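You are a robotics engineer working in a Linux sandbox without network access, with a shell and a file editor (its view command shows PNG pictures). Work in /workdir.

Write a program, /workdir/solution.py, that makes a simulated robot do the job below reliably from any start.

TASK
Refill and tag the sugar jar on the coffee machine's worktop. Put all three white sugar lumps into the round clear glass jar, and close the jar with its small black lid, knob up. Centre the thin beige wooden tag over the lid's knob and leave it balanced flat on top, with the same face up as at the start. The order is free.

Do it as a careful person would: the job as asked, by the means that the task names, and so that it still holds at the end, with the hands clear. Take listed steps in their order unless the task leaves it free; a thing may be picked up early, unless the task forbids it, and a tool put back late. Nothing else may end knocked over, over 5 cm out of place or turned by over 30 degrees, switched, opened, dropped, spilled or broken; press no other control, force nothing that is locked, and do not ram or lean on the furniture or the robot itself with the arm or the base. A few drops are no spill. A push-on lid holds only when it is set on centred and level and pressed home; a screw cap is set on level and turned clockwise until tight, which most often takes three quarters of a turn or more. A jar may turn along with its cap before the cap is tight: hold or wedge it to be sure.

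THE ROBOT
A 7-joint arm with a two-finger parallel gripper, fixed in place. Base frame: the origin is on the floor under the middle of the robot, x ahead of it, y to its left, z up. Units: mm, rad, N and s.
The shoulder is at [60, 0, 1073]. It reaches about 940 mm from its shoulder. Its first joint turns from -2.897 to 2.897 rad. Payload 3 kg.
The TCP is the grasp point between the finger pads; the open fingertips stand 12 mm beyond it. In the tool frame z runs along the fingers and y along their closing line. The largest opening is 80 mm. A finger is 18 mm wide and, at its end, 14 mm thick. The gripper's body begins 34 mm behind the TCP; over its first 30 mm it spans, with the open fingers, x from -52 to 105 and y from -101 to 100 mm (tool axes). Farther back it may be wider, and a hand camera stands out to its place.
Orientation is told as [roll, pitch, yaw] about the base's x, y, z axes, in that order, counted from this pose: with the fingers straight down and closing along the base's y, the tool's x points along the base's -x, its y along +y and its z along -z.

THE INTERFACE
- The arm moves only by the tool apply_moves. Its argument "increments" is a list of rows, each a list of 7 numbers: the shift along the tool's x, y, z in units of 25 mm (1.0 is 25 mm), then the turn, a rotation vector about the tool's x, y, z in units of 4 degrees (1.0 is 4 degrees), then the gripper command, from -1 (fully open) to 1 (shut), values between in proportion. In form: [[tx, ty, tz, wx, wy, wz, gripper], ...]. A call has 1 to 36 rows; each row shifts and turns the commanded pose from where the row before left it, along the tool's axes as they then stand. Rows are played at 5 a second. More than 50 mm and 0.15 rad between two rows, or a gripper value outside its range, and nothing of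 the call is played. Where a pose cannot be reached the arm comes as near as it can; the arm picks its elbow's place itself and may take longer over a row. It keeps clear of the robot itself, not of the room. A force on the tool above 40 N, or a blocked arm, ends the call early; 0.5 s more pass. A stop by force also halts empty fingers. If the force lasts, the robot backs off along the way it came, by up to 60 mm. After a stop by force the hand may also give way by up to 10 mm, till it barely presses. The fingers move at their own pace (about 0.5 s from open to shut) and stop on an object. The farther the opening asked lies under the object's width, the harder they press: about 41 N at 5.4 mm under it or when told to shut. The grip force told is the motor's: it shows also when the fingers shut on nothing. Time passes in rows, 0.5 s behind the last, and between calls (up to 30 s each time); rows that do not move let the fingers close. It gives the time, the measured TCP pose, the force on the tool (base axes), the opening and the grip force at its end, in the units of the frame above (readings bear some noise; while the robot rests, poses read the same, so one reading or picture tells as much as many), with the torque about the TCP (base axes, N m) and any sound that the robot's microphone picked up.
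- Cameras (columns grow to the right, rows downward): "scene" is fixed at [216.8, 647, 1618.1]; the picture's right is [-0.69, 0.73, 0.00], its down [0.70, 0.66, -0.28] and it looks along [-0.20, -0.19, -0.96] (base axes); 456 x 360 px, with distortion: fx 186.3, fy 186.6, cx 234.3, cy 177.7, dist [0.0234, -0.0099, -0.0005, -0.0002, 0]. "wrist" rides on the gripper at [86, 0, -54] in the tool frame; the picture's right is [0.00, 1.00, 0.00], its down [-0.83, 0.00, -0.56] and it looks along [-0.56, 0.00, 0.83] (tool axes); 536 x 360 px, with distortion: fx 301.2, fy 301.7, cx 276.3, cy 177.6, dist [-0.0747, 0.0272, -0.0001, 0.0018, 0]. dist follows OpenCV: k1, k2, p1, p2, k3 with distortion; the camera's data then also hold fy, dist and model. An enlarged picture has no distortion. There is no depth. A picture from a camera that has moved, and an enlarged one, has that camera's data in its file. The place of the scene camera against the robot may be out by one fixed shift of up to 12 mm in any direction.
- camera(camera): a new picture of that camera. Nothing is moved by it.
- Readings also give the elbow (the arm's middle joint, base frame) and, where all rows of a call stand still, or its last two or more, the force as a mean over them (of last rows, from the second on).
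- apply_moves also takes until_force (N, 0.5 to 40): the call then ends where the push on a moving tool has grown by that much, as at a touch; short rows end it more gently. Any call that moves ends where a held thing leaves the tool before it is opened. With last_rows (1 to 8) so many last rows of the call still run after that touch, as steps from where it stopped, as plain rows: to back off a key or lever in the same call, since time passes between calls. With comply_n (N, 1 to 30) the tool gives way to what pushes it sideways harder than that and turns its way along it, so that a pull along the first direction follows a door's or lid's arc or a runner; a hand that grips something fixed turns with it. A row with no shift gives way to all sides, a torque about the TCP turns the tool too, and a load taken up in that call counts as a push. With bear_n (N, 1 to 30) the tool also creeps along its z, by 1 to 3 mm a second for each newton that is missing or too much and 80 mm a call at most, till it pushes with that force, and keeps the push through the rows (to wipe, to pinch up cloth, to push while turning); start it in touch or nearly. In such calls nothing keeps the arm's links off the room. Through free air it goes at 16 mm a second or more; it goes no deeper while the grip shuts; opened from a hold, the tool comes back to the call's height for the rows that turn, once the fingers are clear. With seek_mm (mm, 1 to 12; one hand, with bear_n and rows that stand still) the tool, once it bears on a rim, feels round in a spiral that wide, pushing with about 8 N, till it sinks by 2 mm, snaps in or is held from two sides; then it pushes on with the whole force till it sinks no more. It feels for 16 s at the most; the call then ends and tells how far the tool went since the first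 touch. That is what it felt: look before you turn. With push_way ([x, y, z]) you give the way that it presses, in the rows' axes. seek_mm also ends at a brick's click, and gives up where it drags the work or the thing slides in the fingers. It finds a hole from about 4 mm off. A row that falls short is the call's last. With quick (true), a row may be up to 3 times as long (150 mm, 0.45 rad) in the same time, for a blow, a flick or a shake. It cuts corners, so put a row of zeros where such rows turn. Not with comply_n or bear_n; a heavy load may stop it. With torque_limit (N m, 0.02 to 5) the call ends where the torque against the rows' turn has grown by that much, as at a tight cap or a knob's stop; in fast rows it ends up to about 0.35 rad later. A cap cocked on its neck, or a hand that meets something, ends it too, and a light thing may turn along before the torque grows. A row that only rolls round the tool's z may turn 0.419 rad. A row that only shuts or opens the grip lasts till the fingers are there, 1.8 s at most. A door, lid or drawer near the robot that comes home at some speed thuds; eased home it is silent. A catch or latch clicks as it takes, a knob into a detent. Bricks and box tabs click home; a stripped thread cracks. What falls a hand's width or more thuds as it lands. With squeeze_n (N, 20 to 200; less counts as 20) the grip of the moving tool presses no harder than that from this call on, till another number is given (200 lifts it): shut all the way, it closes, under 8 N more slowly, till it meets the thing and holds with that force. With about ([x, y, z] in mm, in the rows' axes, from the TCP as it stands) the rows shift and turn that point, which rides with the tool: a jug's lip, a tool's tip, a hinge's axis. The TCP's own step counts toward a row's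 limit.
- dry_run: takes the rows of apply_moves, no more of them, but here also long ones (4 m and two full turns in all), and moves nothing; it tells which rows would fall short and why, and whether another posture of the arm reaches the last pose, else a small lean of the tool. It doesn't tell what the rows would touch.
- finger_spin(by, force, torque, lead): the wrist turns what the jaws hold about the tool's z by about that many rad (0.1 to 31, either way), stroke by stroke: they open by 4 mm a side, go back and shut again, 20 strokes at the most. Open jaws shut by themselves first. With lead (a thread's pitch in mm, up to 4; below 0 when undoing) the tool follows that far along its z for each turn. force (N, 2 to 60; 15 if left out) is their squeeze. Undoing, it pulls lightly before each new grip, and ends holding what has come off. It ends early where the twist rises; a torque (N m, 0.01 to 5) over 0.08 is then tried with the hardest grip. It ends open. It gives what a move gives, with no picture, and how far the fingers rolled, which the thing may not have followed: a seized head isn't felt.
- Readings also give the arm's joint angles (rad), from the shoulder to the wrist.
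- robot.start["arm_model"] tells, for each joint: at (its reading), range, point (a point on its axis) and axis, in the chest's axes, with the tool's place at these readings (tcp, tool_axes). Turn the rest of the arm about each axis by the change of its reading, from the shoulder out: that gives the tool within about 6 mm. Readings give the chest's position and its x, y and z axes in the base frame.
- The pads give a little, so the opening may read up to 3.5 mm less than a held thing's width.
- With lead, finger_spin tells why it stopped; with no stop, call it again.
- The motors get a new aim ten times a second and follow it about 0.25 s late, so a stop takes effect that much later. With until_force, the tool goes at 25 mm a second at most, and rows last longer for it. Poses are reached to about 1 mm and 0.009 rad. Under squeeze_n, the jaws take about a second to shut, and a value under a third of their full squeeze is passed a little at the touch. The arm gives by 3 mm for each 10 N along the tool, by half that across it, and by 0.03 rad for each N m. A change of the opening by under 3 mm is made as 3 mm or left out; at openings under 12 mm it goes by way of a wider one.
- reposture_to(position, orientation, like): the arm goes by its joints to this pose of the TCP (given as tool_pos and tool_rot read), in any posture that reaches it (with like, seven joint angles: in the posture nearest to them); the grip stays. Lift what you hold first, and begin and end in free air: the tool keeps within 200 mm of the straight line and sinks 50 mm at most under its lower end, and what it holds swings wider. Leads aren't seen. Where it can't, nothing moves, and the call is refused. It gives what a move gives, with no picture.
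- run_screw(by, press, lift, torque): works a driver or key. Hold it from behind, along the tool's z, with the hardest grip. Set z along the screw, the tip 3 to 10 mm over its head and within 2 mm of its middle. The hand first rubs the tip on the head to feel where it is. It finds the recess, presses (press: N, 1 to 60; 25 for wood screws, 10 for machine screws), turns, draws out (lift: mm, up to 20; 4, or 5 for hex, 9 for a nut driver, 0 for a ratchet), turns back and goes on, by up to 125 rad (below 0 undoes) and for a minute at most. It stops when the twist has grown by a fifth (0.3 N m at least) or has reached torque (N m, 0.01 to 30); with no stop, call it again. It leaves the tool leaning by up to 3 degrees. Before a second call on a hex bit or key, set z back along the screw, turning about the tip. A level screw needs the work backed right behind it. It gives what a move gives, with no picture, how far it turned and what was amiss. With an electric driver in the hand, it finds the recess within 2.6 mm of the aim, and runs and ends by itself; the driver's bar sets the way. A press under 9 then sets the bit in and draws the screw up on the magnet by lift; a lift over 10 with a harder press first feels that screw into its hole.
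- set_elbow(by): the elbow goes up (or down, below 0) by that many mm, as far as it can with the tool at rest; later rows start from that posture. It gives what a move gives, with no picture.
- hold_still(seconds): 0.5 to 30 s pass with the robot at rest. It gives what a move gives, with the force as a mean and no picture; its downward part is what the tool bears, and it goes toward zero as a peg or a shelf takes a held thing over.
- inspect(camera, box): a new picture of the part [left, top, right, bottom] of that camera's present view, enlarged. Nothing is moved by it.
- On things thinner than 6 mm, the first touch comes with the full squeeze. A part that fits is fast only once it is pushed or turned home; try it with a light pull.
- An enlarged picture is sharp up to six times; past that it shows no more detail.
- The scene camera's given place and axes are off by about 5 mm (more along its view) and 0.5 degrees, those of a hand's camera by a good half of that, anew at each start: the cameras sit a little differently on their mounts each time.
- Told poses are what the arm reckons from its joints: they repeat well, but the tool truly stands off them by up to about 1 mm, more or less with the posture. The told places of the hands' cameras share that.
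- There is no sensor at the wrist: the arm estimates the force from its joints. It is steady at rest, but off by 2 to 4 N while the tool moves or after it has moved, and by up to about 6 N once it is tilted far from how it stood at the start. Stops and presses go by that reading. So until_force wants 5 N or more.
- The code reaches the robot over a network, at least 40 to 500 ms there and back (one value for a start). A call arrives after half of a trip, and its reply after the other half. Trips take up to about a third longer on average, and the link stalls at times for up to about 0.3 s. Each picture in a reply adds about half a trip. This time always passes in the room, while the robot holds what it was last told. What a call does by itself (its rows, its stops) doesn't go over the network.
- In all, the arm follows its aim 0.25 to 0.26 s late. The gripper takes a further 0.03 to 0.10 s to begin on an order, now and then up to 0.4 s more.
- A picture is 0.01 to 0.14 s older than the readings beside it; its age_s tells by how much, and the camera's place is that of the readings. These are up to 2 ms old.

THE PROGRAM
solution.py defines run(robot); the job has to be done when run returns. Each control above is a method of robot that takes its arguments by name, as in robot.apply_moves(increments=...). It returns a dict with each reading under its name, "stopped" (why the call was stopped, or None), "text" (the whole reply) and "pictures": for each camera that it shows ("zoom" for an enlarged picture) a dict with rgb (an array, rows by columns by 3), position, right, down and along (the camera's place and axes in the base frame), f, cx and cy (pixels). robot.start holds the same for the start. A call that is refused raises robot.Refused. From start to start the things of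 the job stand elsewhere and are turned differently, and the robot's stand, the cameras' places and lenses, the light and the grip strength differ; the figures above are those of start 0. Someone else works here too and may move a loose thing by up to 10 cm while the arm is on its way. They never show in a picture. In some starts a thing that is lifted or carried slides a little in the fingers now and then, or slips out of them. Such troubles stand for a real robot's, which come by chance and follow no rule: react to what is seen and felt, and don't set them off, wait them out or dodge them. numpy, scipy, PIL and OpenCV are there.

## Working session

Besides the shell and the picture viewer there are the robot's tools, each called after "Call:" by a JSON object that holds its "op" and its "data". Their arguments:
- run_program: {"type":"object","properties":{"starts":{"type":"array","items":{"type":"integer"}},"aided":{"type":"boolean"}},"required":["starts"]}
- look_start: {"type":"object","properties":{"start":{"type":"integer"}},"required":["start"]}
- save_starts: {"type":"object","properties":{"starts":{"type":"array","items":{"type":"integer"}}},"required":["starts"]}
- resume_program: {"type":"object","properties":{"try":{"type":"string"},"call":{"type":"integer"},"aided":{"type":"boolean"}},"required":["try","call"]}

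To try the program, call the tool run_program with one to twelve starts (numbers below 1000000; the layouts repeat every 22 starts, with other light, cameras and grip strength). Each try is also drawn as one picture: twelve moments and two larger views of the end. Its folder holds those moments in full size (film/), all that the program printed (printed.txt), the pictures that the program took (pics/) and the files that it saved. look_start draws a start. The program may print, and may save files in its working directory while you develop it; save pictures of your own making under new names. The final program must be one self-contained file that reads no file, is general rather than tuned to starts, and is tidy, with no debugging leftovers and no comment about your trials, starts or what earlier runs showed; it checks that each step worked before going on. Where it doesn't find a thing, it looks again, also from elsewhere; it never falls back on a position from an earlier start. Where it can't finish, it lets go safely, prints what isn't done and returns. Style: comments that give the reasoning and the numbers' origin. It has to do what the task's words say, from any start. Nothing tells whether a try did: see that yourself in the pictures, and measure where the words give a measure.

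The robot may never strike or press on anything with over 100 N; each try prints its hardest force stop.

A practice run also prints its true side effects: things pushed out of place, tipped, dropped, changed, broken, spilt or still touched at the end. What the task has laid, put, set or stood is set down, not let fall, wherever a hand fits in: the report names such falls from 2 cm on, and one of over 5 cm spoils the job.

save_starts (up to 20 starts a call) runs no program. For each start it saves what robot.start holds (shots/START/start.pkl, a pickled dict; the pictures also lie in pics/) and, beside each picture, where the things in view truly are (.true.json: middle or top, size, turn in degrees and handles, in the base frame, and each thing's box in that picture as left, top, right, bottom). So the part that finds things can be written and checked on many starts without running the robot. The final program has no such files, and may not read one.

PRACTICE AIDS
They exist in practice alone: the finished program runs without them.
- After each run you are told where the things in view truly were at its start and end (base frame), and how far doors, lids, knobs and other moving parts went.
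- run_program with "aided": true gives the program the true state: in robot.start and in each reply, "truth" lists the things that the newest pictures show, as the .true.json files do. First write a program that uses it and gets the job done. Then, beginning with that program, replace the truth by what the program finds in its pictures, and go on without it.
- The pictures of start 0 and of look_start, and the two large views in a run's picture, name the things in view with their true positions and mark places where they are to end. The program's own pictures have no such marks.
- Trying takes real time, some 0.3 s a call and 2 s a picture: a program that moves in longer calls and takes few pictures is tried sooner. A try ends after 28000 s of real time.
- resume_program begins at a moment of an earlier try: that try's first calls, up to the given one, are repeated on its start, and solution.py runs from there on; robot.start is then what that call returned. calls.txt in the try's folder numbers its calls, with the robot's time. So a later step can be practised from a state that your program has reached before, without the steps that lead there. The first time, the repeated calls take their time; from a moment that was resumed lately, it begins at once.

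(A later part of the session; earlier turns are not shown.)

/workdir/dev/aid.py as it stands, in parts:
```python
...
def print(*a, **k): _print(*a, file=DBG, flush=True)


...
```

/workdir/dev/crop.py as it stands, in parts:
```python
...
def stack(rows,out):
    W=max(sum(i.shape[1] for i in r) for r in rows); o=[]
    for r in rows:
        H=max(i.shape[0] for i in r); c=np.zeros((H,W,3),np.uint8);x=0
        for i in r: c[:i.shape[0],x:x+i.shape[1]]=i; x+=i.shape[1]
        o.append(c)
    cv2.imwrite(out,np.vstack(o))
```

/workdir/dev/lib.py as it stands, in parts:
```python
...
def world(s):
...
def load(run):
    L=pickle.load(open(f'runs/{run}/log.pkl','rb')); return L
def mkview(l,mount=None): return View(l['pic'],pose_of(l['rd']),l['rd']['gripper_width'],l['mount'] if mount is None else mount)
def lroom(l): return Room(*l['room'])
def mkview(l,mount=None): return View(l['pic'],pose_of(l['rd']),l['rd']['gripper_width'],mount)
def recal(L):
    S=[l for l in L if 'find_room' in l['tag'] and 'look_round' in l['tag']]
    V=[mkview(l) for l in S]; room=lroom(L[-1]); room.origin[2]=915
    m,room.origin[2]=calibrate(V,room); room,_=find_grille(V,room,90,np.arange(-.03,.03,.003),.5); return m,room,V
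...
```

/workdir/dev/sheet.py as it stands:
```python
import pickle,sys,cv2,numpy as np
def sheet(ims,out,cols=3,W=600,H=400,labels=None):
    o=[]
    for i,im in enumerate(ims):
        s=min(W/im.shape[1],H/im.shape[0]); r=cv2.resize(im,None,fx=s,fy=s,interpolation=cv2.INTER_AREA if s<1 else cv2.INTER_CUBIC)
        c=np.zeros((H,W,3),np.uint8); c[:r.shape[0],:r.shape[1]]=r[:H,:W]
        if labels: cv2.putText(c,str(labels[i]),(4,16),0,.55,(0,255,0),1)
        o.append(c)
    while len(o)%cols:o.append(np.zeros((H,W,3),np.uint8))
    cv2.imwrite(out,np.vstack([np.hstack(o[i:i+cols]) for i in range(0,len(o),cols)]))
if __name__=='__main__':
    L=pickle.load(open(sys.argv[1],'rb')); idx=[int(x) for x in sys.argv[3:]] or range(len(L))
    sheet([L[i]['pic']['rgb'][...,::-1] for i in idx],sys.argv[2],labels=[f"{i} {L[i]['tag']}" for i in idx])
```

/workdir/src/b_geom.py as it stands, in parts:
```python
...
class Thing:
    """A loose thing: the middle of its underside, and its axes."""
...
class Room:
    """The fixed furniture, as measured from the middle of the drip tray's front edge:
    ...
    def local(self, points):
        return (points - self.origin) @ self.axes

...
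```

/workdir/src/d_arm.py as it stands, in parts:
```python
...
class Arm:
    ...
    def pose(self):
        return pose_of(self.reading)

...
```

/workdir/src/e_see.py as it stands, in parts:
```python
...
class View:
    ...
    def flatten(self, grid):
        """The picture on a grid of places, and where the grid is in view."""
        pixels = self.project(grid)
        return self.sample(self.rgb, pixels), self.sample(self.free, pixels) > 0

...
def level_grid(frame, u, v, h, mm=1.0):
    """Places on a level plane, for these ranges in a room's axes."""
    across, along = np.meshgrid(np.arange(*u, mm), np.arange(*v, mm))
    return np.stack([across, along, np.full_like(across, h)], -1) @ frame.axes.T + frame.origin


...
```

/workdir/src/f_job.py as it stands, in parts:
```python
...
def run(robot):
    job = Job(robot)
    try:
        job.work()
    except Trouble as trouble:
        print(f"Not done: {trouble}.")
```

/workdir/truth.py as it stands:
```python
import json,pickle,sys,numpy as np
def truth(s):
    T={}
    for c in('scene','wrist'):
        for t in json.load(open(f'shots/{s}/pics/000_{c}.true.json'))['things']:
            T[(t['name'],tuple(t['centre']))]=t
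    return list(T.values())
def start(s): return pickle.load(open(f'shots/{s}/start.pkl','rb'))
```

View /workdir/start0/pics/000_scene.png

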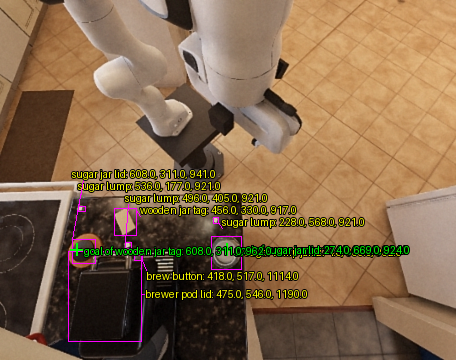

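```bash
cd /workdir && cat runs/009_start3/dbg.txt | cut -c1-220; cat runs/009_start3/printed.txt | cut -c1-400 | head -30; python3 dev/sheet.py runs/009_start3/log.pkl /tmp/s.png 20 21 22 23 24 25 26 27 28 29 30 31
```

```text
[9|2|13s] take_stock: jar[-110.7  -96.8    0. ] y0 t0.0 s1.00; coaster[261.2   3.4   0. ] y2 t0.0 s0.92; lid[260.6   2.4   8. ] y-46 t0.0 s0.95; tag[ 216.4 -137.8   -0. ] y46 t0.0 s1.00; lump[-188.6   59.1    0. ] y0 t0.
[18|5|29s] take_stock: jar[-111.2  -96.1    0. ] y12 t0.0 s1.00; coaster[261.1   1.9   0. ] y1 t0.0 s0.94; lid[260.5   1.    8. ] y-50 t0.0 s0.98; tag[ 215.8 -139.3    0. ] y45 t0.0 s1.00; lump[-188.4   60.1    0. ] y-1 
[18|5|29s] find_room: [493.  496.1 914.8] -45.18 mount [-1.9 41.4 93.2] [-0.21, -0.08, -0.03]
[20|5|50s] approach: [-188.4   60.1   15. ] [-0.7  0.   0. ]
[22|6|51s] confirm: lump[-187.   61.    0.] y-1 t0.0 s1.00 err[ 0.4 -0.3 -0.2] truetilt 0
[28|7|58s] confirm: lump[-186.4   61.1    0. ] y-0 t0.0 s1.00 err[ 0.9 -0.7 -0.2] truetilt 0
[36|7|72s] take: lump w 15.4
[37|7|81s] approach: [-111.2  -96.1   83. ] [45.  0.  0.]
  TRUTH in hand: lump [-0.1  0.4 14.5] tilt 0 w 15.4 (look 8)
[39|8|82s] measure_jar: True jar[-110.3  -96.1    0. ] y11 t0.0 s0.94 err[ 0.1 -0.4 -0.2] truetilt 0
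  TRUTH new place: lump [-102.9  -88.1    6.2] tilt 0 (look 9)
[49|9|97s] confirm: jar[-111.2  -96.5    0. ] y15 t0.0 s0.96 err[ 0.2 -0.1 -0.2] truetilt 0
[51|9|104s] approach: [ 103.8 -124.1   15. ] [-17.5   0.    0. ]
[53|10|105s] confirm: lump[ 104.7 -124.5    0. ] y-18 t0.0 s1.00 err[-0.6  0.  -0.2] truetilt 0
[57|11|110s] confirm: lump[ 105.2 -124.6   -0. ] y-18 t0.0 s1.00 err[-0.3 -0.3 -0.2] truetilt 0
[63|11|122s] take: lump w 15.4
[64|11|125s] approach: [-111.2  -96.5   83. ] [0. 0. 0.]
  TRUTH in hand: lump [-0.8  0.7 16.7] tilt 0 w 15.4 (look 12)
[66|12|126s] measure_jar: True jar[-110.7  -97.     0. ] y16 t0.0 s1.00 err[ 0.2 -0.8 -0.2] truetilt 0
  TRUTH new place: lump [-100.1  -86.6    6.2] tilt 0 (look 13)
  TRUTH new place: lump [-126.2  -86.     6.2] tilt 0 (look 13)
[74|13|138s] confirm: jar[-111.3  -96.8    0. ] y15 t0.0 s0.99 err[-0.1 -1.2 -0.2] truetilt 0
[76|13|144s] approach: [ 123.4 -169.3   15. ] [28.9  0.   0. ]
[78|14|145s] confirm: lump[ 123.6 -169.4    0. ] y30 t0.0 s1.00 err[-0.1 -0.  -0.2] truetilt 0
[84|15|152s] confirm: lump[ 124.1 -169.5    0. ] y30 t0.0 s1.00 err[ 0.2 -0.5 -0.2] truetilt 0
[90|15|164s] take: lump w 15.4
[91|15|167s] approach: [-111.3  -96.8   83. ] [0. 0. 0.]
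  TRUTH in hand: lump [ 0.2  0.3 14.5] tilt 0 w 15.4 (look 16)
[93|16|168s] measure_jar: True jar[-111.1  -96.8    0. ] y14 t0.0 s1.00 err[ 0.  -1.3 -0.2] truetilt 0
  TRUTH new place: lump [-95.8 -78.1   6.2] tilt 0 (look 17)
  TRUTH new place: lump [-112.7 -105.1    6.2] tilt 90 (look 17)
[103|17|183s] confirm: jar[-111.7  -96.7    0. ] y12 t0.0 s0.99 err[-0.3 -0.8 -0.2] truetilt 0
Setback: there is no way to look over the worktop.
[113|20|198s] take_stock: jar[-113.6  -96.8    0. ] y-0 t0.0 s0.99; coaster[260.8   2.2  -0. ] y0 t0.0 s0.93; lid[260.2   1.1   8. ] y-47 t0.0 s0.95; tag[ 215.6 -139.2   -0. ] y45 t0.0 s1.00
[115|20|209s] approach: [260.2   1.1  40. ] [0. 0. 0.]
[117|21|210s] confirm: lid[262.5   0.6   8. ] y-47 t0.0 s1.00 err[-0.5 -0.7 -0.2] truetilt 0
[123|22|217s] confirm: lid[262.6   0.4   8. ] y-47 t0.0 s0.91 err[-0.6 -0.9 -0.2] truetilt 0
[131|22|231s] take: lid w 17.1
[132|22|237s] approach: [-113.5  -96.5  121.3] [ 0.  -0.1 -0.2]
  TRUTH in hand: lid [-0.4  0.3 31.5] tilt 1 w 17.1 (look 23)
[134|23|238s] measure_jar: True jar[-111.8  -96.9    0. ] y-1 t0.0 s1.00 err[-0.6 -0.9 -0.2] truetilt 0
[134|23|238s] measure_held: [ 3.8 -0.4 28.8] tilt 3.8 s0.48 err[-2.5 -3.4  2.8] truetilt 1
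  TRUTH in hand: lid [ 0.8  0.4 33.8] tilt 4 w 17.1 (look 24)
[138|24|242s] measure_held: [-1.9 -0.4 32.9] tilt 13.5 s0.64 err[2.4 1.3 1.1] truetilt 4
  TRUTH in hand: lid [-6.2 -0.6 38.7] tilt 13 w 17.1 (look 25)
  [143] stop: stopped in row 10: the force on the tool changed by as much as was ask [348.7, 511.7, 1035.5] w 17.1 []
[143|25|249s] set_on_jar: -0.7
  TRUTH new place: lid [-112.8  -92.3   89.2] tilt 0 (look 26)
[150|26|262s] approach: [ 215.6 -139.2   15. ] [-44.7   0.    0. ]
[152|27|263s] confirm: tag[ 216.9 -140.3   -0. ] y45 t0.0 s1.00 err[-0.7 -0.6 -0.2] truetilt 0
[158|28|270s] confirm: tag[ 217.3 -140.3   -0. ] y45 t0.0 s0.99 err[-0.4 -0.9 -0.2] truetilt 0
  [163] stop: stopped in row 13: the force on the tool changed by as much as was ask [546.5, 243.0, 926.7] w 62.2 []
[167|28|286s] take: tag w 47.0
[168|28|290s] approach: [-111.8  -96.8  137.9] [ 0.  -0.  -0.1]
  TRUTH in hand: tag [-0.4  0.3 12.7] tilt 0 w 47.0 (look 29)
[170|29|291s] measure_jar: True lid[-112.8  -93.1   89. ] y46 t0.0 s1.00 err[-0.6 -0.5 -0.2] truetilt 0
[170|29|291s] measure_held: [-0.3 -0.1 13.4] tilt 0.2 s1.00 err[ 0.2 -0.4 -0.7] truetilt 0
  TRUTH in hand: tag [-0.1  0.7 13.2] tilt 0 w 47.0 (look 30)
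[176|30|298s] measure_held: [-0.3 -0.1 13.4] tilt 0.2 s0.99 err[ 0.7 -0.4 -0.2] truetilt 0
  TRUTH in hand: tag [ 0.   1.  13.1] tilt 0 w 47.0 (look 31)
  [183] stop: stopped in row 10: the force on the tool changed by as much as was ask [347.0, 510.1, 1052.5] w 47.0 []
[183|31|306s] set_on_jar: -0.7
  TRUTH new place: tag [-113.5  -93.   125.2] tilt 0 (look 32)
cpu 29.149323026
END 
```

View /tmp/s.png

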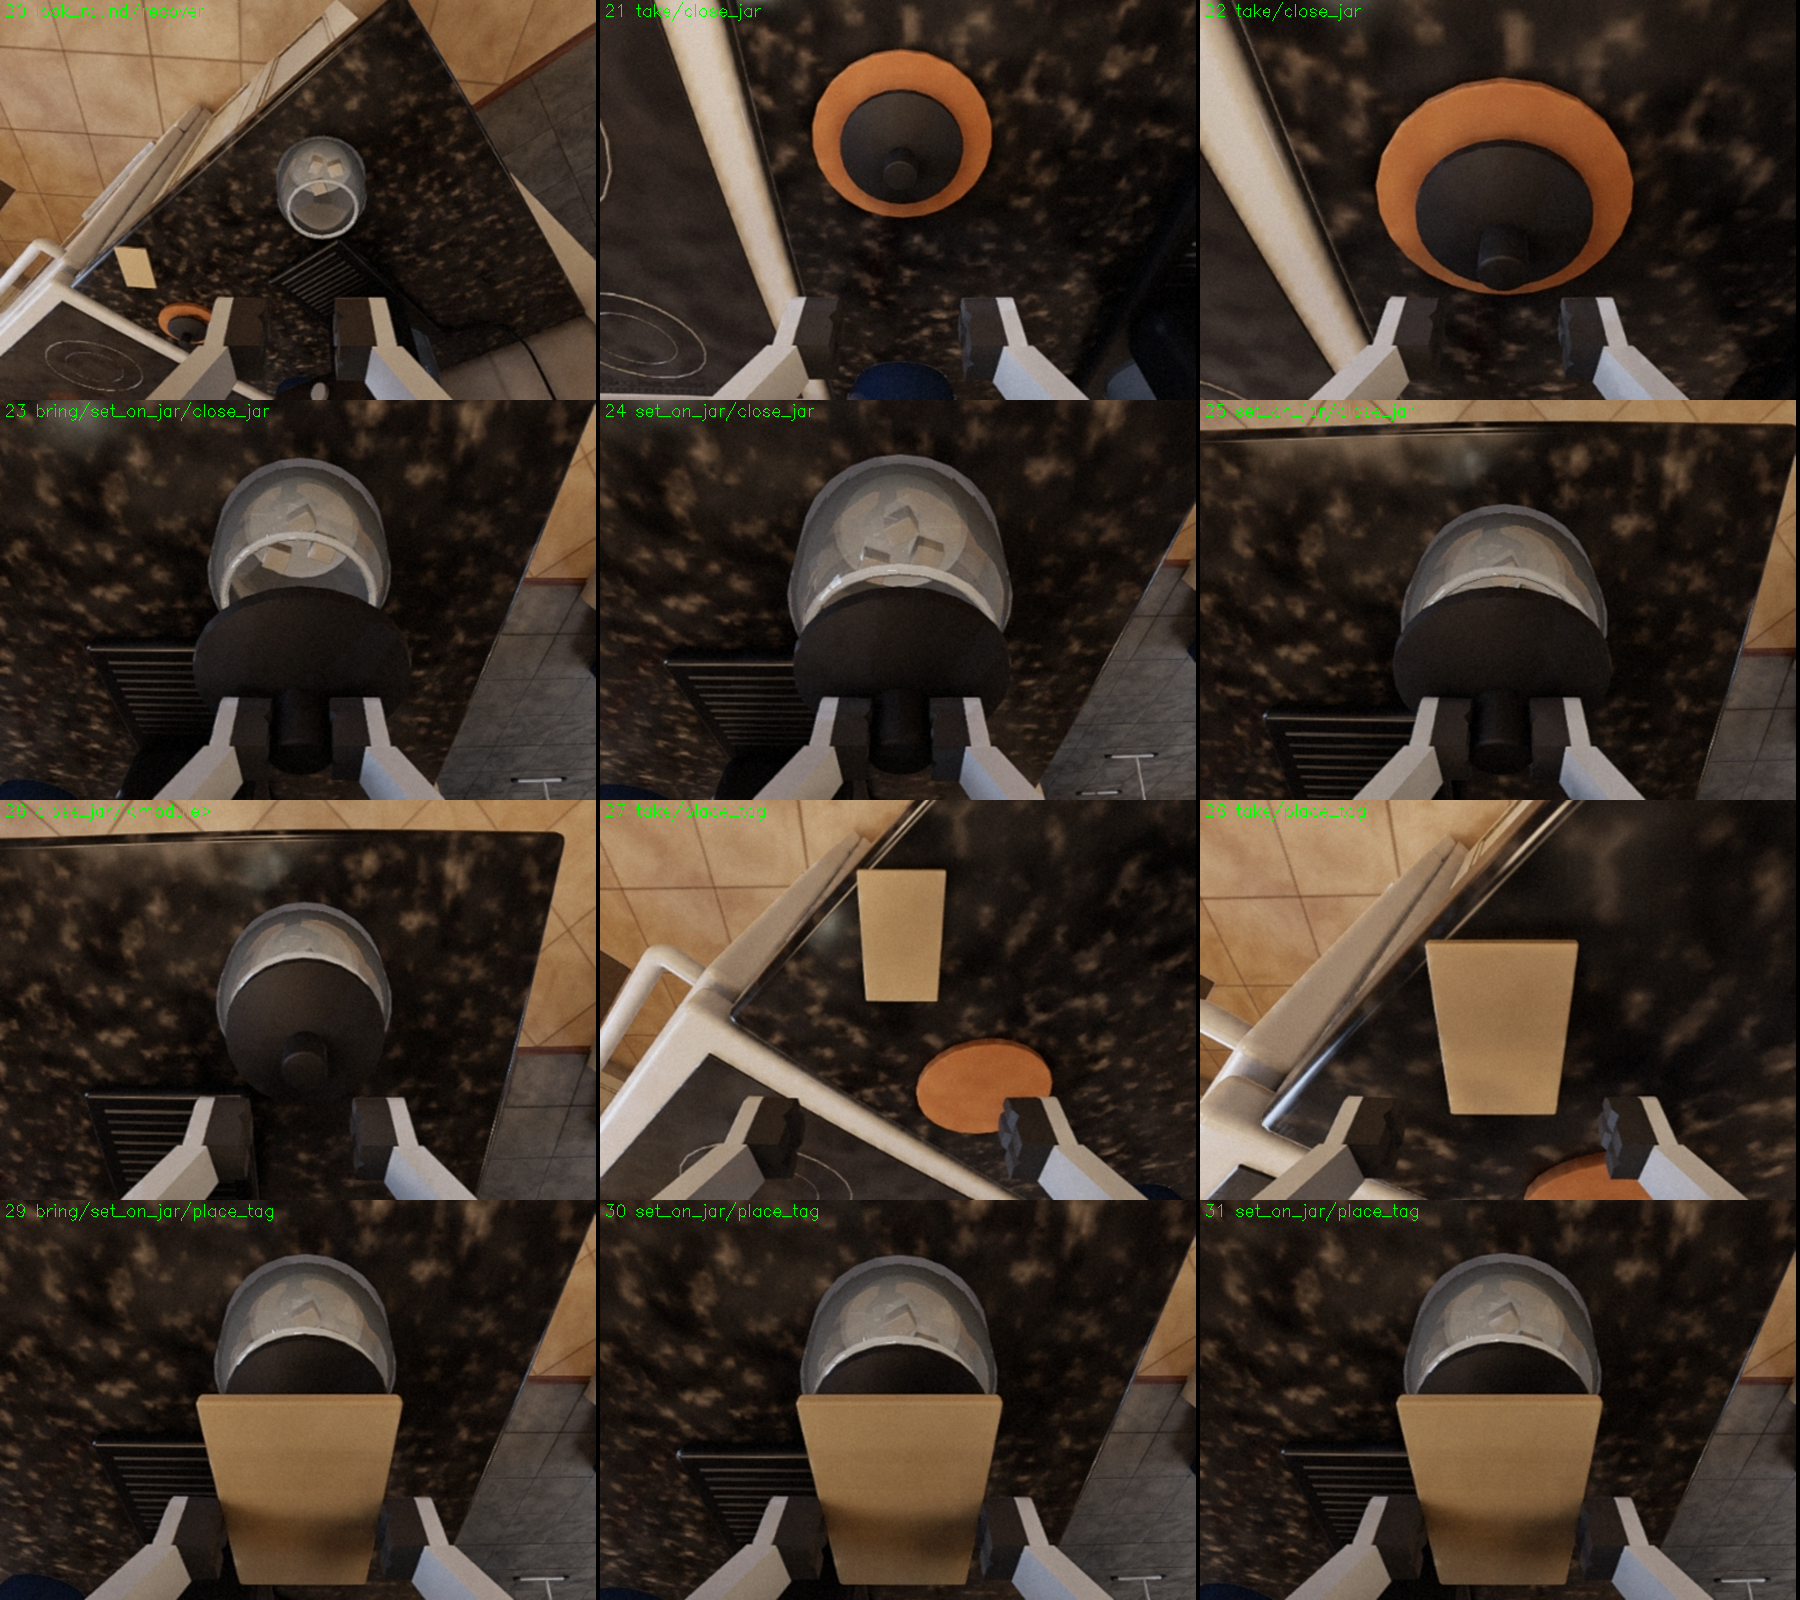

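```bash
cd /workdir && grep -v "confirm\|approach" runs/009_start10/dbg.txt | cut -c1-200 | head -50; echo; grep -v "confirm\|approach" runs/009_start1/dbg.txt | cut -c1-200 | head -60; cat dev/truth.py | head -30
```

```text
[12|3|20s] take_stock: jar[-173.1  -97.3    0. ] y0 t0.0 s1.00; coaster[258.    0.9   0. ] y21 t0.0 s0.85; lid[257.7  -0.3   8. ] y-46 t0.0 s1.00; tag[ 206.8 -143.6   -0. ] y170 t0.0 s1.00; lump[-53.4
[18|5|32s] take_stock: jar[-174.5  -96.2    0. ] y-1 t0.0 s0.99; coaster[260.5   1.6  -0. ] y19 t0.0 s0.91; lid[259.9   0.8   8. ] y-49 t0.0 s1.00; tag[ 209.  -143.7   -0. ] y170 t0.0 s0.92; lump[-53.
[18|5|32s] find_room: [494.1 566.1 915.1] -45.18 mount [-0.1 41.3 96.4] [0.12, 0.05, -0.27]
[32|7|71s] take: lump w 15.3
  TRUTH in hand: lump [ 1.6 -0.3 20.4] tilt 11 w 15.3 (look 8)
[35|8|81s] measure_jar: True jar[-174.2  -95.8    0. ] y-20 t0.0 s0.97 err[0.4 0.1 0.1] truetilt 0
  TRUTH new place: lump [-194.9  -95.5    5.9] tilt 90 (look 9)
[63|11|134s] take: lump w 15.4
  TRUTH in hand: lump [-1.8 -0.1 18.1] tilt 10 w 15.4 (look 12)
[67|12|144s] measure_jar: True jar[-173.9  -95.6    0. ] y-28 t0.0 s1.00 err[-0.3  0.   0.1] truetilt 0
  TRUTH new place: lump [-168.7  -98.9    5.9] tilt 180 (look 13)
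[95|15|192s] take: lump w 15.4
  TRUTH in hand: lump [ 0.8 -0.4 16.4] tilt 1 w 15.4 (look 16)
[98|16|196s] measure_jar: True jar[-173.3  -95.4    0. ] y-5 t0.0 s1.00 err[0.3 0.7 0.1] truetilt 0
  TRUTH new place: lump [-165.9  -96.1    5.9] tilt 180 (look 17)
  TRUTH new place: lump [-178.6 -115.9    5.9] tilt 90 (look 17)
Setback: there is no way to look over the worktop.
[118|20|228s] take_stock: jar[-174.1  -95.     0. ] y-0 t0.0 s1.00; coaster[260.1   1.8   0. ] y-1 t0.0 s0.92; lid[259.5   0.7   8. ] y-51 t0.0 s0.99; tag[ 208.7 -143.6    0. ] y170 t0.0 s1.00
[136|22|266s] take: lid w 17.2
  TRUTH in hand: lid [-0.2  0.4 32.8] tilt 0 w 17.2 (look 23)
[139|23|273s] measure_jar: True jar[-173.6  -95.4    0. ] y-2 t0.0 s1.00 err[-0.9 -0.   0.1] truetilt 0
[139|23|273s] measure_held: [ 7.8 -0.7 22.3] tilt 3.0 s0.45 err[-4.8 -6.5 10.6] truetilt 0
  TRUTH new place: lump [-194.9  -92.7    5.9] tilt 90 (look 24)
  TRUTH in hand: lid [ 0.5 -0.  36.3] tilt 6 w 16.9 (look 24)
[145|24|280s] measure_held: [-1.3 -0.4 28. ] tilt 13.5 s0.63 err[1.2 0.6 8.4] truetilt 6
  TRUTH in hand: lid [-6.7 -0.3 37. ] tilt 8 w 16.9 (look 25)
  [152] stop: stopped in row 9: the force on the tool changed by as much as was aske [307.7, 626.5, 1036.1] w 16.9 []
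[152|25|291s] set_on_jar: 4.5
Setback: the lid doesn't sink into the jar.
  TRUTH in hand: lid [-6.2 -0.8 31.4] tilt 1 w 16.9 (look 26)
[156|26|296s] measure_jar: True jar[-173.7  -94.7    0. ] y-2 t0.0 s1.00 err[-0.5  0.5  0.1] truetilt 0
[156|26|296s] measure_held: [-4.3 -0.2 28.7] tilt 12.9 s0.50 err[-1.3 -0.4  3.1] truetilt 1
  TRUTH in hand: lid [-6.1 -0.1 31.9] tilt 0 w 16.9 (look 27)
[162|27|303s] measure_held: [-5.3 -0.2 29.9] tilt 13.9 s0.69 err[-0.1 -0.3  2.2] truetilt 0
  TRUTH in hand: lid [-6.4 -0.9 31.9] tilt 1 w 16.9 (look 28)
  [169] stop: stopped in row 10: the force on the tool changed by as much as was ask [306.0, 624.4, 1035.9] w 16.9 []
[169|28|313s] set_on_jar: 1.5
  TRUTH new place: lid [-173.7  -94.    88.9] tilt 0 (look 29)
  TRUTH new place: tag [ 293.9 -149.8   -0.1] tilt 0 (look 31)
Setback: the tag is no longer where it was.
[192|34|355s] take_stock: coaster[260.3   1.8   0. ] y1 t0.0 s0.90; tag[ 293.6 -149.1   -0. ] y170 t0.0 s0.93
  [207] stop: stopped in row 13: the force on the tool changed by as much as was ask [594.4, 254.2, 927.3] w 61.9 []
[211|36|395s] take: tag w 47.0
Setback: the jar isn't to be seen.
Setback: the jar isn't to be seen.
Setback: the jar isn't to be seen.
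Setback: the jar isn't to be seen.
Setback: the jar isn't to be seen.
  TRUTH in hand: tag [ 2.5 -0.4 13.4] tilt 0 w 47.0 (look 37)
cpu 30.361060729

[9|2|16s] take_stock: jar[-180.8  -82.8   -0. ] y-1 t0.0 s1.00; coaster[259.4  -0.1   0. ] y2 t0.0 s0.79; lid[259.1  -1.5   8. ] y-3 t0.0 s1.00; tag[101.3 -75.7   0. ] y131 t0.0 s1.00; lump[   7.  -10
[18|5|37s] take_stock: jar[-178.8  -82.1    0. ] y2 t0.0 s1.00; coaster[260.5   0.8   0. ] y15 t0.0 s0.89; lid[259.8  -0.1   8. ] y-2 t0.0 s1.00; tag[102.5 -74.6   0. ] y131 t0.0 s1.00; lump[   8.3 -1
[18|5|37s] find_room: [388.1 530.9 915.9] -44.95 mount [ 0.  40.3 93.3] [0.07, 0.23, 0.02]
[37|7|99s] take: lump w 15.1
  TRUTH in hand: lump [ 0.9 -0.7 19.3] tilt 10 w 15.1 (look 8)
[41|8|110s] measure_jar: True jar[-178.9  -81.8    0. ] y5 t0.0 s1.00 err[-0.4  0.4  0.9] truetilt 0
  TRUTH new place: lump [-178.4  -87.5    5.1] tilt 0 (look 9)
[69|11|169s] take: lump w 15.5
  TRUTH in hand: lump [-7.2 -0.7 17.6] tilt 2 w 15.5 (look 12)
[72|12|174s] measure_jar: True jar[-179.1  -82.     0. ] y7 t0.0 s1.00 err[-0.6  0.4  0.9] truetilt 0
  TRUTH new place: lump [-179.8  -94.6    5.1] tilt 0 (look 13)
  TRUTH new place: lump [-174.8  -62.8    5.1] tilt 180 (look 13)
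[98|15|226s] take: lump w 15.5
  TRUTH in hand: lump [ 0.  -0.8 16.2] tilt 0 w 15.5 (look 16)
[101|16|230s] measure_jar: True jar[-179.3  -82.1    0. ] y11 t0.0 s1.00 err[-0.8  0.5  0.9] truetilt 0
  TRUTH new place: lump [-160.   -81.9    5.1] tilt 180 (look 17)
Setback: there is no way to look over the worktop.
[121|20|268s] take_stock: jar[-179.3  -82.     0. ] y-1 t0.0 s1.00; coaster[260.4   0.6  -0. ] y15 t0.0 s0.88; lid[259.7  -0.5   8. ] y1 t0.0 s1.00; tag[102.3 -74.5   0. ] y131 t0.0 s1.00
[139|22|309s] take: lid w 17.3
  TRUTH in hand: lid [-1.2 -1.  34. ] tilt 0 w 17.3 (look 23)
[142|23|316s] measure_jar: True jar[-179.   -82.9    0. ] y-1 t0.0 s0.92 err[-1.2 -0.3  0.9] truetilt 0
[142|23|316s] measure_held: [-3.9  0.1 29.7] tilt 13.0 s0.58 err[1.1 2.7 4.3] truetilt 0
  TRUTH in hand: lid [-7.3 -1.1 43.4] tilt 13 w 17.3 (look 24)
[148|24|325s] measure_held: [ 0.9  0.1 24.8] tilt 7.8 s0.60 err[-3.7 -1.8 19.9] truetilt 13
  TRUTH in hand: lid [-4.5 -0.6 38.8] tilt 7 w 17.3 (look 25)
  [155] stop: stopped in row 7: the force on the tool changed by as much as was aske [205.7, 603.0, 1037.2] w 17.3 []
[155|25|337s] set_on_jar: 7.8
Setback: the lid doesn't sink into the jar.
  TRUTH in hand: lid [-5.1 -0.7 33.7] tilt 1 w 17.3 (look 26)
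[159|26|343s] measure_jar: True jar[-179.2  -82.8    0. ] y-0 t0.0 s0.59 err[-1.3 -0.   0.9] truetilt 0
[159|26|343s] measure_held: [ 3.2  0.3 21.7] tilt 5.3 s0.49 err[-5.4 -4.  13. ] truetilt 1
  TRUTH in hand: lid [-4.8 -0.8 35. ] tilt 2 w 17.3 (look 27)
[165|27|352s] measure_held: [-3.1  0.1 28.1] tilt 11.8 s0.71 err[-1.5 -0.   7.1] truetilt 2
  TRUTH in hand: lid [-6.6 -0.3 37.2] tilt 5 w 17.3 (look 28)
  [172] stop: stopped in row 9: the force on the tool changed by as much as was aske [204.7, 601.6, 1037.0] w 17.3 []
[172|28|364s] set_on_jar: 4.0
Setback: the lid doesn't sink into the jar.
  TRUTH in hand: lid [-7.3 -0.5 33.2] tilt 1 w 17.3 (look 29)
[176|29|370s] measure_jar: True jar[-179.   -81.6    0. ] y1 t0.0 s0.96 err[-1.2 -0.4  0.9] truetilt 0
[176|29|370s] measure_held: [ 3.7  0.4 20.6] tilt 4.5 s0.47 err[-6.4 -5.1 14.6] truetilt 1
  TRUTH in hand: lid [-5.1 -1.  40.2] tilt 9 w 17.3 (look 30)
[182|30|379s] measure_held: [ 8.   1.1 16. ] tilt 1.0 s0.39 err[-9.7 -6.4 25. ] truetilt 9
  TRUTH new place: lump [-179.8  -91.8    5.1] tilt 0 (look 31)
  TRUTH new place: jar [-178.4  -79.1   -0.9] tilt 0 (look 31)
  TRUTH new place: lump [-174.8  -60.     5.1] tilt 180 (look 31)
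  TRUTH new place: lump [-160.   -79.1    5.1] tilt 180 (look 31)
  TRUTH in hand: lid [-2.  -1.1 40.4] tilt 10 w 17.3 (look 31)
  [189] stop: stopped in row 3: the force on the tool passed its limit at 44 N (the  [209.8, 606.7, 1038.6] w 17.3 []
Setback: the arm stopped in row 3: the force on the tool passed its limit at 44 N (the readings are from after the stop); the commanded pose is now the measured one.
  TRUTH in hand: lid [-3.1 -0.6 39.5] tilt 9 w 17.3 (look 32)
[193|32|395s] measure_jar: True jar[-179.5  -80.1    0. ] y2 t0.0 s0.94 err[-1.6  0.1  0.9] truetilt 0
[193|32|395s] measure_held: [ 5.4 -0.5 18. ] tilt 3.8 s0.46 err[-6.  -5.5 21.6] truetilt 9
  TRUTH in hand: lid [-4.3 -1.3 37.5] tilt 7 w 17.3 (look 33)
[199|33|404s] measure_held: [ 7.4  0.2 16.2] tilt 2.1 s0.38 err[-8.3 -6.3 22. ] truetilt 7
  [202] stop: stopped in row 3: the force on the tool passed its limit at 42 N (the  [209.2, 608.2, 1038.7] w 17.3 []
Setback: the arm stopped in row 3: the force on the tool passed its limit at 42 N (the readings are from after the stop); the commanded pose is now the measured one.
  TRUTH in hand: lid [-3.3 -1.2 38.6] tilt 8 w 17.3 (look 34)
[206|34|415s] measure_jar: True jar[-179.8  -78.6    0. ] y2 t0.0 s0.91 err[-1.7 -0.6  0.9] truetilt 0
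[206|34|415s] measure_held: [ 7.4 -1.4 16.3] tilt 2.5 s0.45 err[-6.9 -7.  22.6] truetilt 8
  TRUTH new place: lump [-181.2  -89.     6.1] tilt 1 (look 35)cat: dev/truth.py: No such file or directory
```

```bash
cd /workdir && python3 - <<'E'
exec(open('dev/lib.py').read())
for s in range(22):
    try:
        room,T=world(s)
        print(s, ' '.join(f"{t.kind}({room.local(t.foot)[0]:.0f},{room.local(t.foot)[1]:.0f})" for t in T if t.kind not in('coaster','lid')), 'base',room.local(np.array([60,0,915.]))[:2].round())
    except Exception as e: print(s,e)
E
```

```text
0 lump(-190,-87) jar(-229,17) lump(114,-13) lump(304,-146) tag(139,-94) base [  92. -607.]
1 lump(-273,-33) jar(-180,-82) lump(-156,27) lump(8,-104) tag(102,-75) base [ 142. -607.]
2 lump(-5,-53) jar(-201,-75) lump(21,-102) lump(150,113) tag(149,-150) base [  -0. -590.]
3 lump(-190,61) jar(-113,-96) lump(102,-125) lump(121,-170) tag(214,-141) base [  42. -658.]
4 lump(112,13) jar(-181,-139) lump(-109,11) lump(95,-106) tag(242,-103) base [  92. -708.]
5 lump(123,-144) jar(-196,-122) lump(170,-110) lump(-94,-8) tag(140,-30) base [  92. -708.]
6 lump(-268,-173) jar(-173,100) lump(-91,103) lump(-111,-105) tag(86,-65) base [-258. -608.]
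7 jar(-191,-86) lump(115,-13) lump(31,-66) tag(217,-163) lump(-94,-71) base [ 143. -707.]
8 lump(-112,-129) jar(-155,32) lump(-124,-166) lump(188,103) tag(129,-83) base [ 193. -558.]
9 lump(58,-167) jar(-246,15) lump(9,-161) lump(144,18) tag(211,-112) base [  92. -708.]
10 lump(-222,49) jar(-176,-96) lump(-54,-74) lump(41,-123) tag(208,-145) base [  92. -708.]
11 jar(-12,-128) lump(-127,71) lump(-159,-164) tag(204,-128) lump(-260,-168) base [  92. -657.]
12 lump(-142,-11) jar(-209,-141) lump(114,-161) lump(-118,47) tag(141,-18) base [  92. -657.]
13 lump(-192,95) jar(-153,-79) lump(73,-74) lump(168,92) tag(158,-154) base [ 143. -658.]
14 lump(-154,-138) jar(-243,-122) lump(-30,-171) lump(263,-122) tag(133,-88) base [ 142. -607.]
15 lump(-70,-26) jar(-177,6) lump(167,-38) lump(257,-122) tag(138,-128) base [  92. -708.]
16 lump(-93,-170) jar(-234,-44) lump(150,-165) lump(282,-128) tag(207,-139) base [  42. -707.]
17 lump(11,-95) jar(-233,-107) lump(-169,57) lump(136,-156) tag(148,-25) base [  92. -657.]
18 lump(130,-157) jar(-193,-79) lump(-60,-147) lump(97,-168) tag(42,-101) base [  93. -658.]
19 lump(27,-127) jar(-223,28) lump(-21,-69) lump(-79,-148) tag(119,-82) base [  93. -658.]
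20 lump(-89,-57) jar(-178,-147) lump(1,-72) lump(-28,-167) tag(194,-158) base [ 143. -658.]
21 lump(139,-156) jar(-181,7) lump(-246,-165) lump(113,83) tag(145,-19) base [  92. -607.]
```

```bash
cd /workdir && cat > dev/t12.py <<'E'
exec(open('dev/lib.py').read())
from crop import stack
rows=[]
for run in('009_start1','009_start3','009_start10','008_start0','008_start12'):
    L=load(run); m=L[-1]['mount'] if run[:3]=='009' else recal(L)[0]; room=lroom(L[-1]); row=[]
    for i,l in enumerate(L[:-1]):
        if l['tag'].startswith('bring/add_lump') and L[i+1]['tag'].startswith('add_lump'):
            a,b=mkview(l,m),mkview(L[i+1],m); jar=[Thing(*t) for t in L[i+1]['things'] if t[0]=='jar'][0]
            grid=level_grid(Room(jar.foot,a.pose[3]),(-48,48),(-48,48),14)
            A,B=[cv2.GaussianBlur(np.log(v.flatten(grid)[0].mean(2)+20),(0,0),2) for v in (a,b)]
            d=B-A; d-=np.median(d); inside=np.linalg.norm(grid[...,:2]-jar.foot[:2],axis=2)<42
            print(run,i,(a.pose-b.pose).round(2),'max',np.abs(d[inside]).max().round(2),[(np.abs(d[inside])>t).sum() for t in(.05,.08,.12)])
            row+=[cv2.resize(np.uint8(x.clip(0,255)),None,fx=2,fy=2) for x in (a.flatten(grid)[0][...,::-1]*1.3,b.flatten(grid)[0][...,::-1]*1.3,np.dstack([128+d*400*inside]*3))]
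    if row: rows.append(row)
stack(rows,'/tmp/s.png')
E
python3 dev/t12.py
```

```text
009_start1 8 [ 0.5   0.7   1.2   0.   -0.01 -0.  ] max 0.12 [np.int64(106), np.int64(38), np.int64(2)]
009_start1 12 [ 0.1  0.1  0.5  0.  -0.   0. ] max 0.37 [np.int64(734), np.int64(519), np.int64(343)]
009_start1 16 [-0.6   1.8   1.2  -0.   -0.01 -0.  ] max 0.25 [np.int64(284), np.int64(147), np.int64(71)]
009_start3 8 [-1.    1.1   0.4   0.   -0.    0.01] max 0.44 [np.int64(677), np.int64(340), np.int64(146)]
009_start3 12 [-0.2  0.   1.1  0.   0.   0. ] max 0.22 [np.int64(630), np.int64(288), np.int64(107)]
009_start3 16 [ 0.6   0.9  -1.    0.    0.01  0.01] max 0.31 [np.int64(821), np.int64(311), np.int64(87)]
009_start10 8 [-0.1  0.8  1.1  0.  -0.  -0. ] max 0.19 [np.int64(465), np.int64(212), np.int64(107)]
009_start10 12 [-1.3  0.1  0.6  0.   0.   0. ] max 0.15 [np.int64(342), np.int64(196), np.int64(28)]
009_start10 16 [ 0.3  0.1  2.1  0.  -0.  -0. ] max 0.32 [np.int64(1201), np.int64(499), np.int64(192)]
008_start0 8 [ 0.1  -0.3  -1.2  -0.    0.01  0.01] max 0.09 [np.int64(100), np.int64(17), np.int64(0)]
008_start0 12 [ 0.2 -0.9 -0.1  0.  -0.   0. ] max 0.28 [np.int64(472), np.int64(292), np.int64(141)]
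008_start0 16 [-2.3 -0.2  1.6  0.  -0.  -0. ] max 0.32 [np.int64(634), np.int64(330), np.int64(182)]
008_start12 11 [ 1.   -0.1  -2.    0.    0.    0.01] max 0.09 [np.int64(157), np.int64(53), np.int64(0)]
008_start12 15 [-0.4  1.3  1.   0.   0.  -0. ] max 0.13 [np.int64(639), np.int64(205), np.int64(4)]
008_start12 19 [ 0.5   0.   -0.7  -0.   -0.01 -0.  ] max 0.29 [np.int64(882), np.int64(433), np.int64(90)]
```

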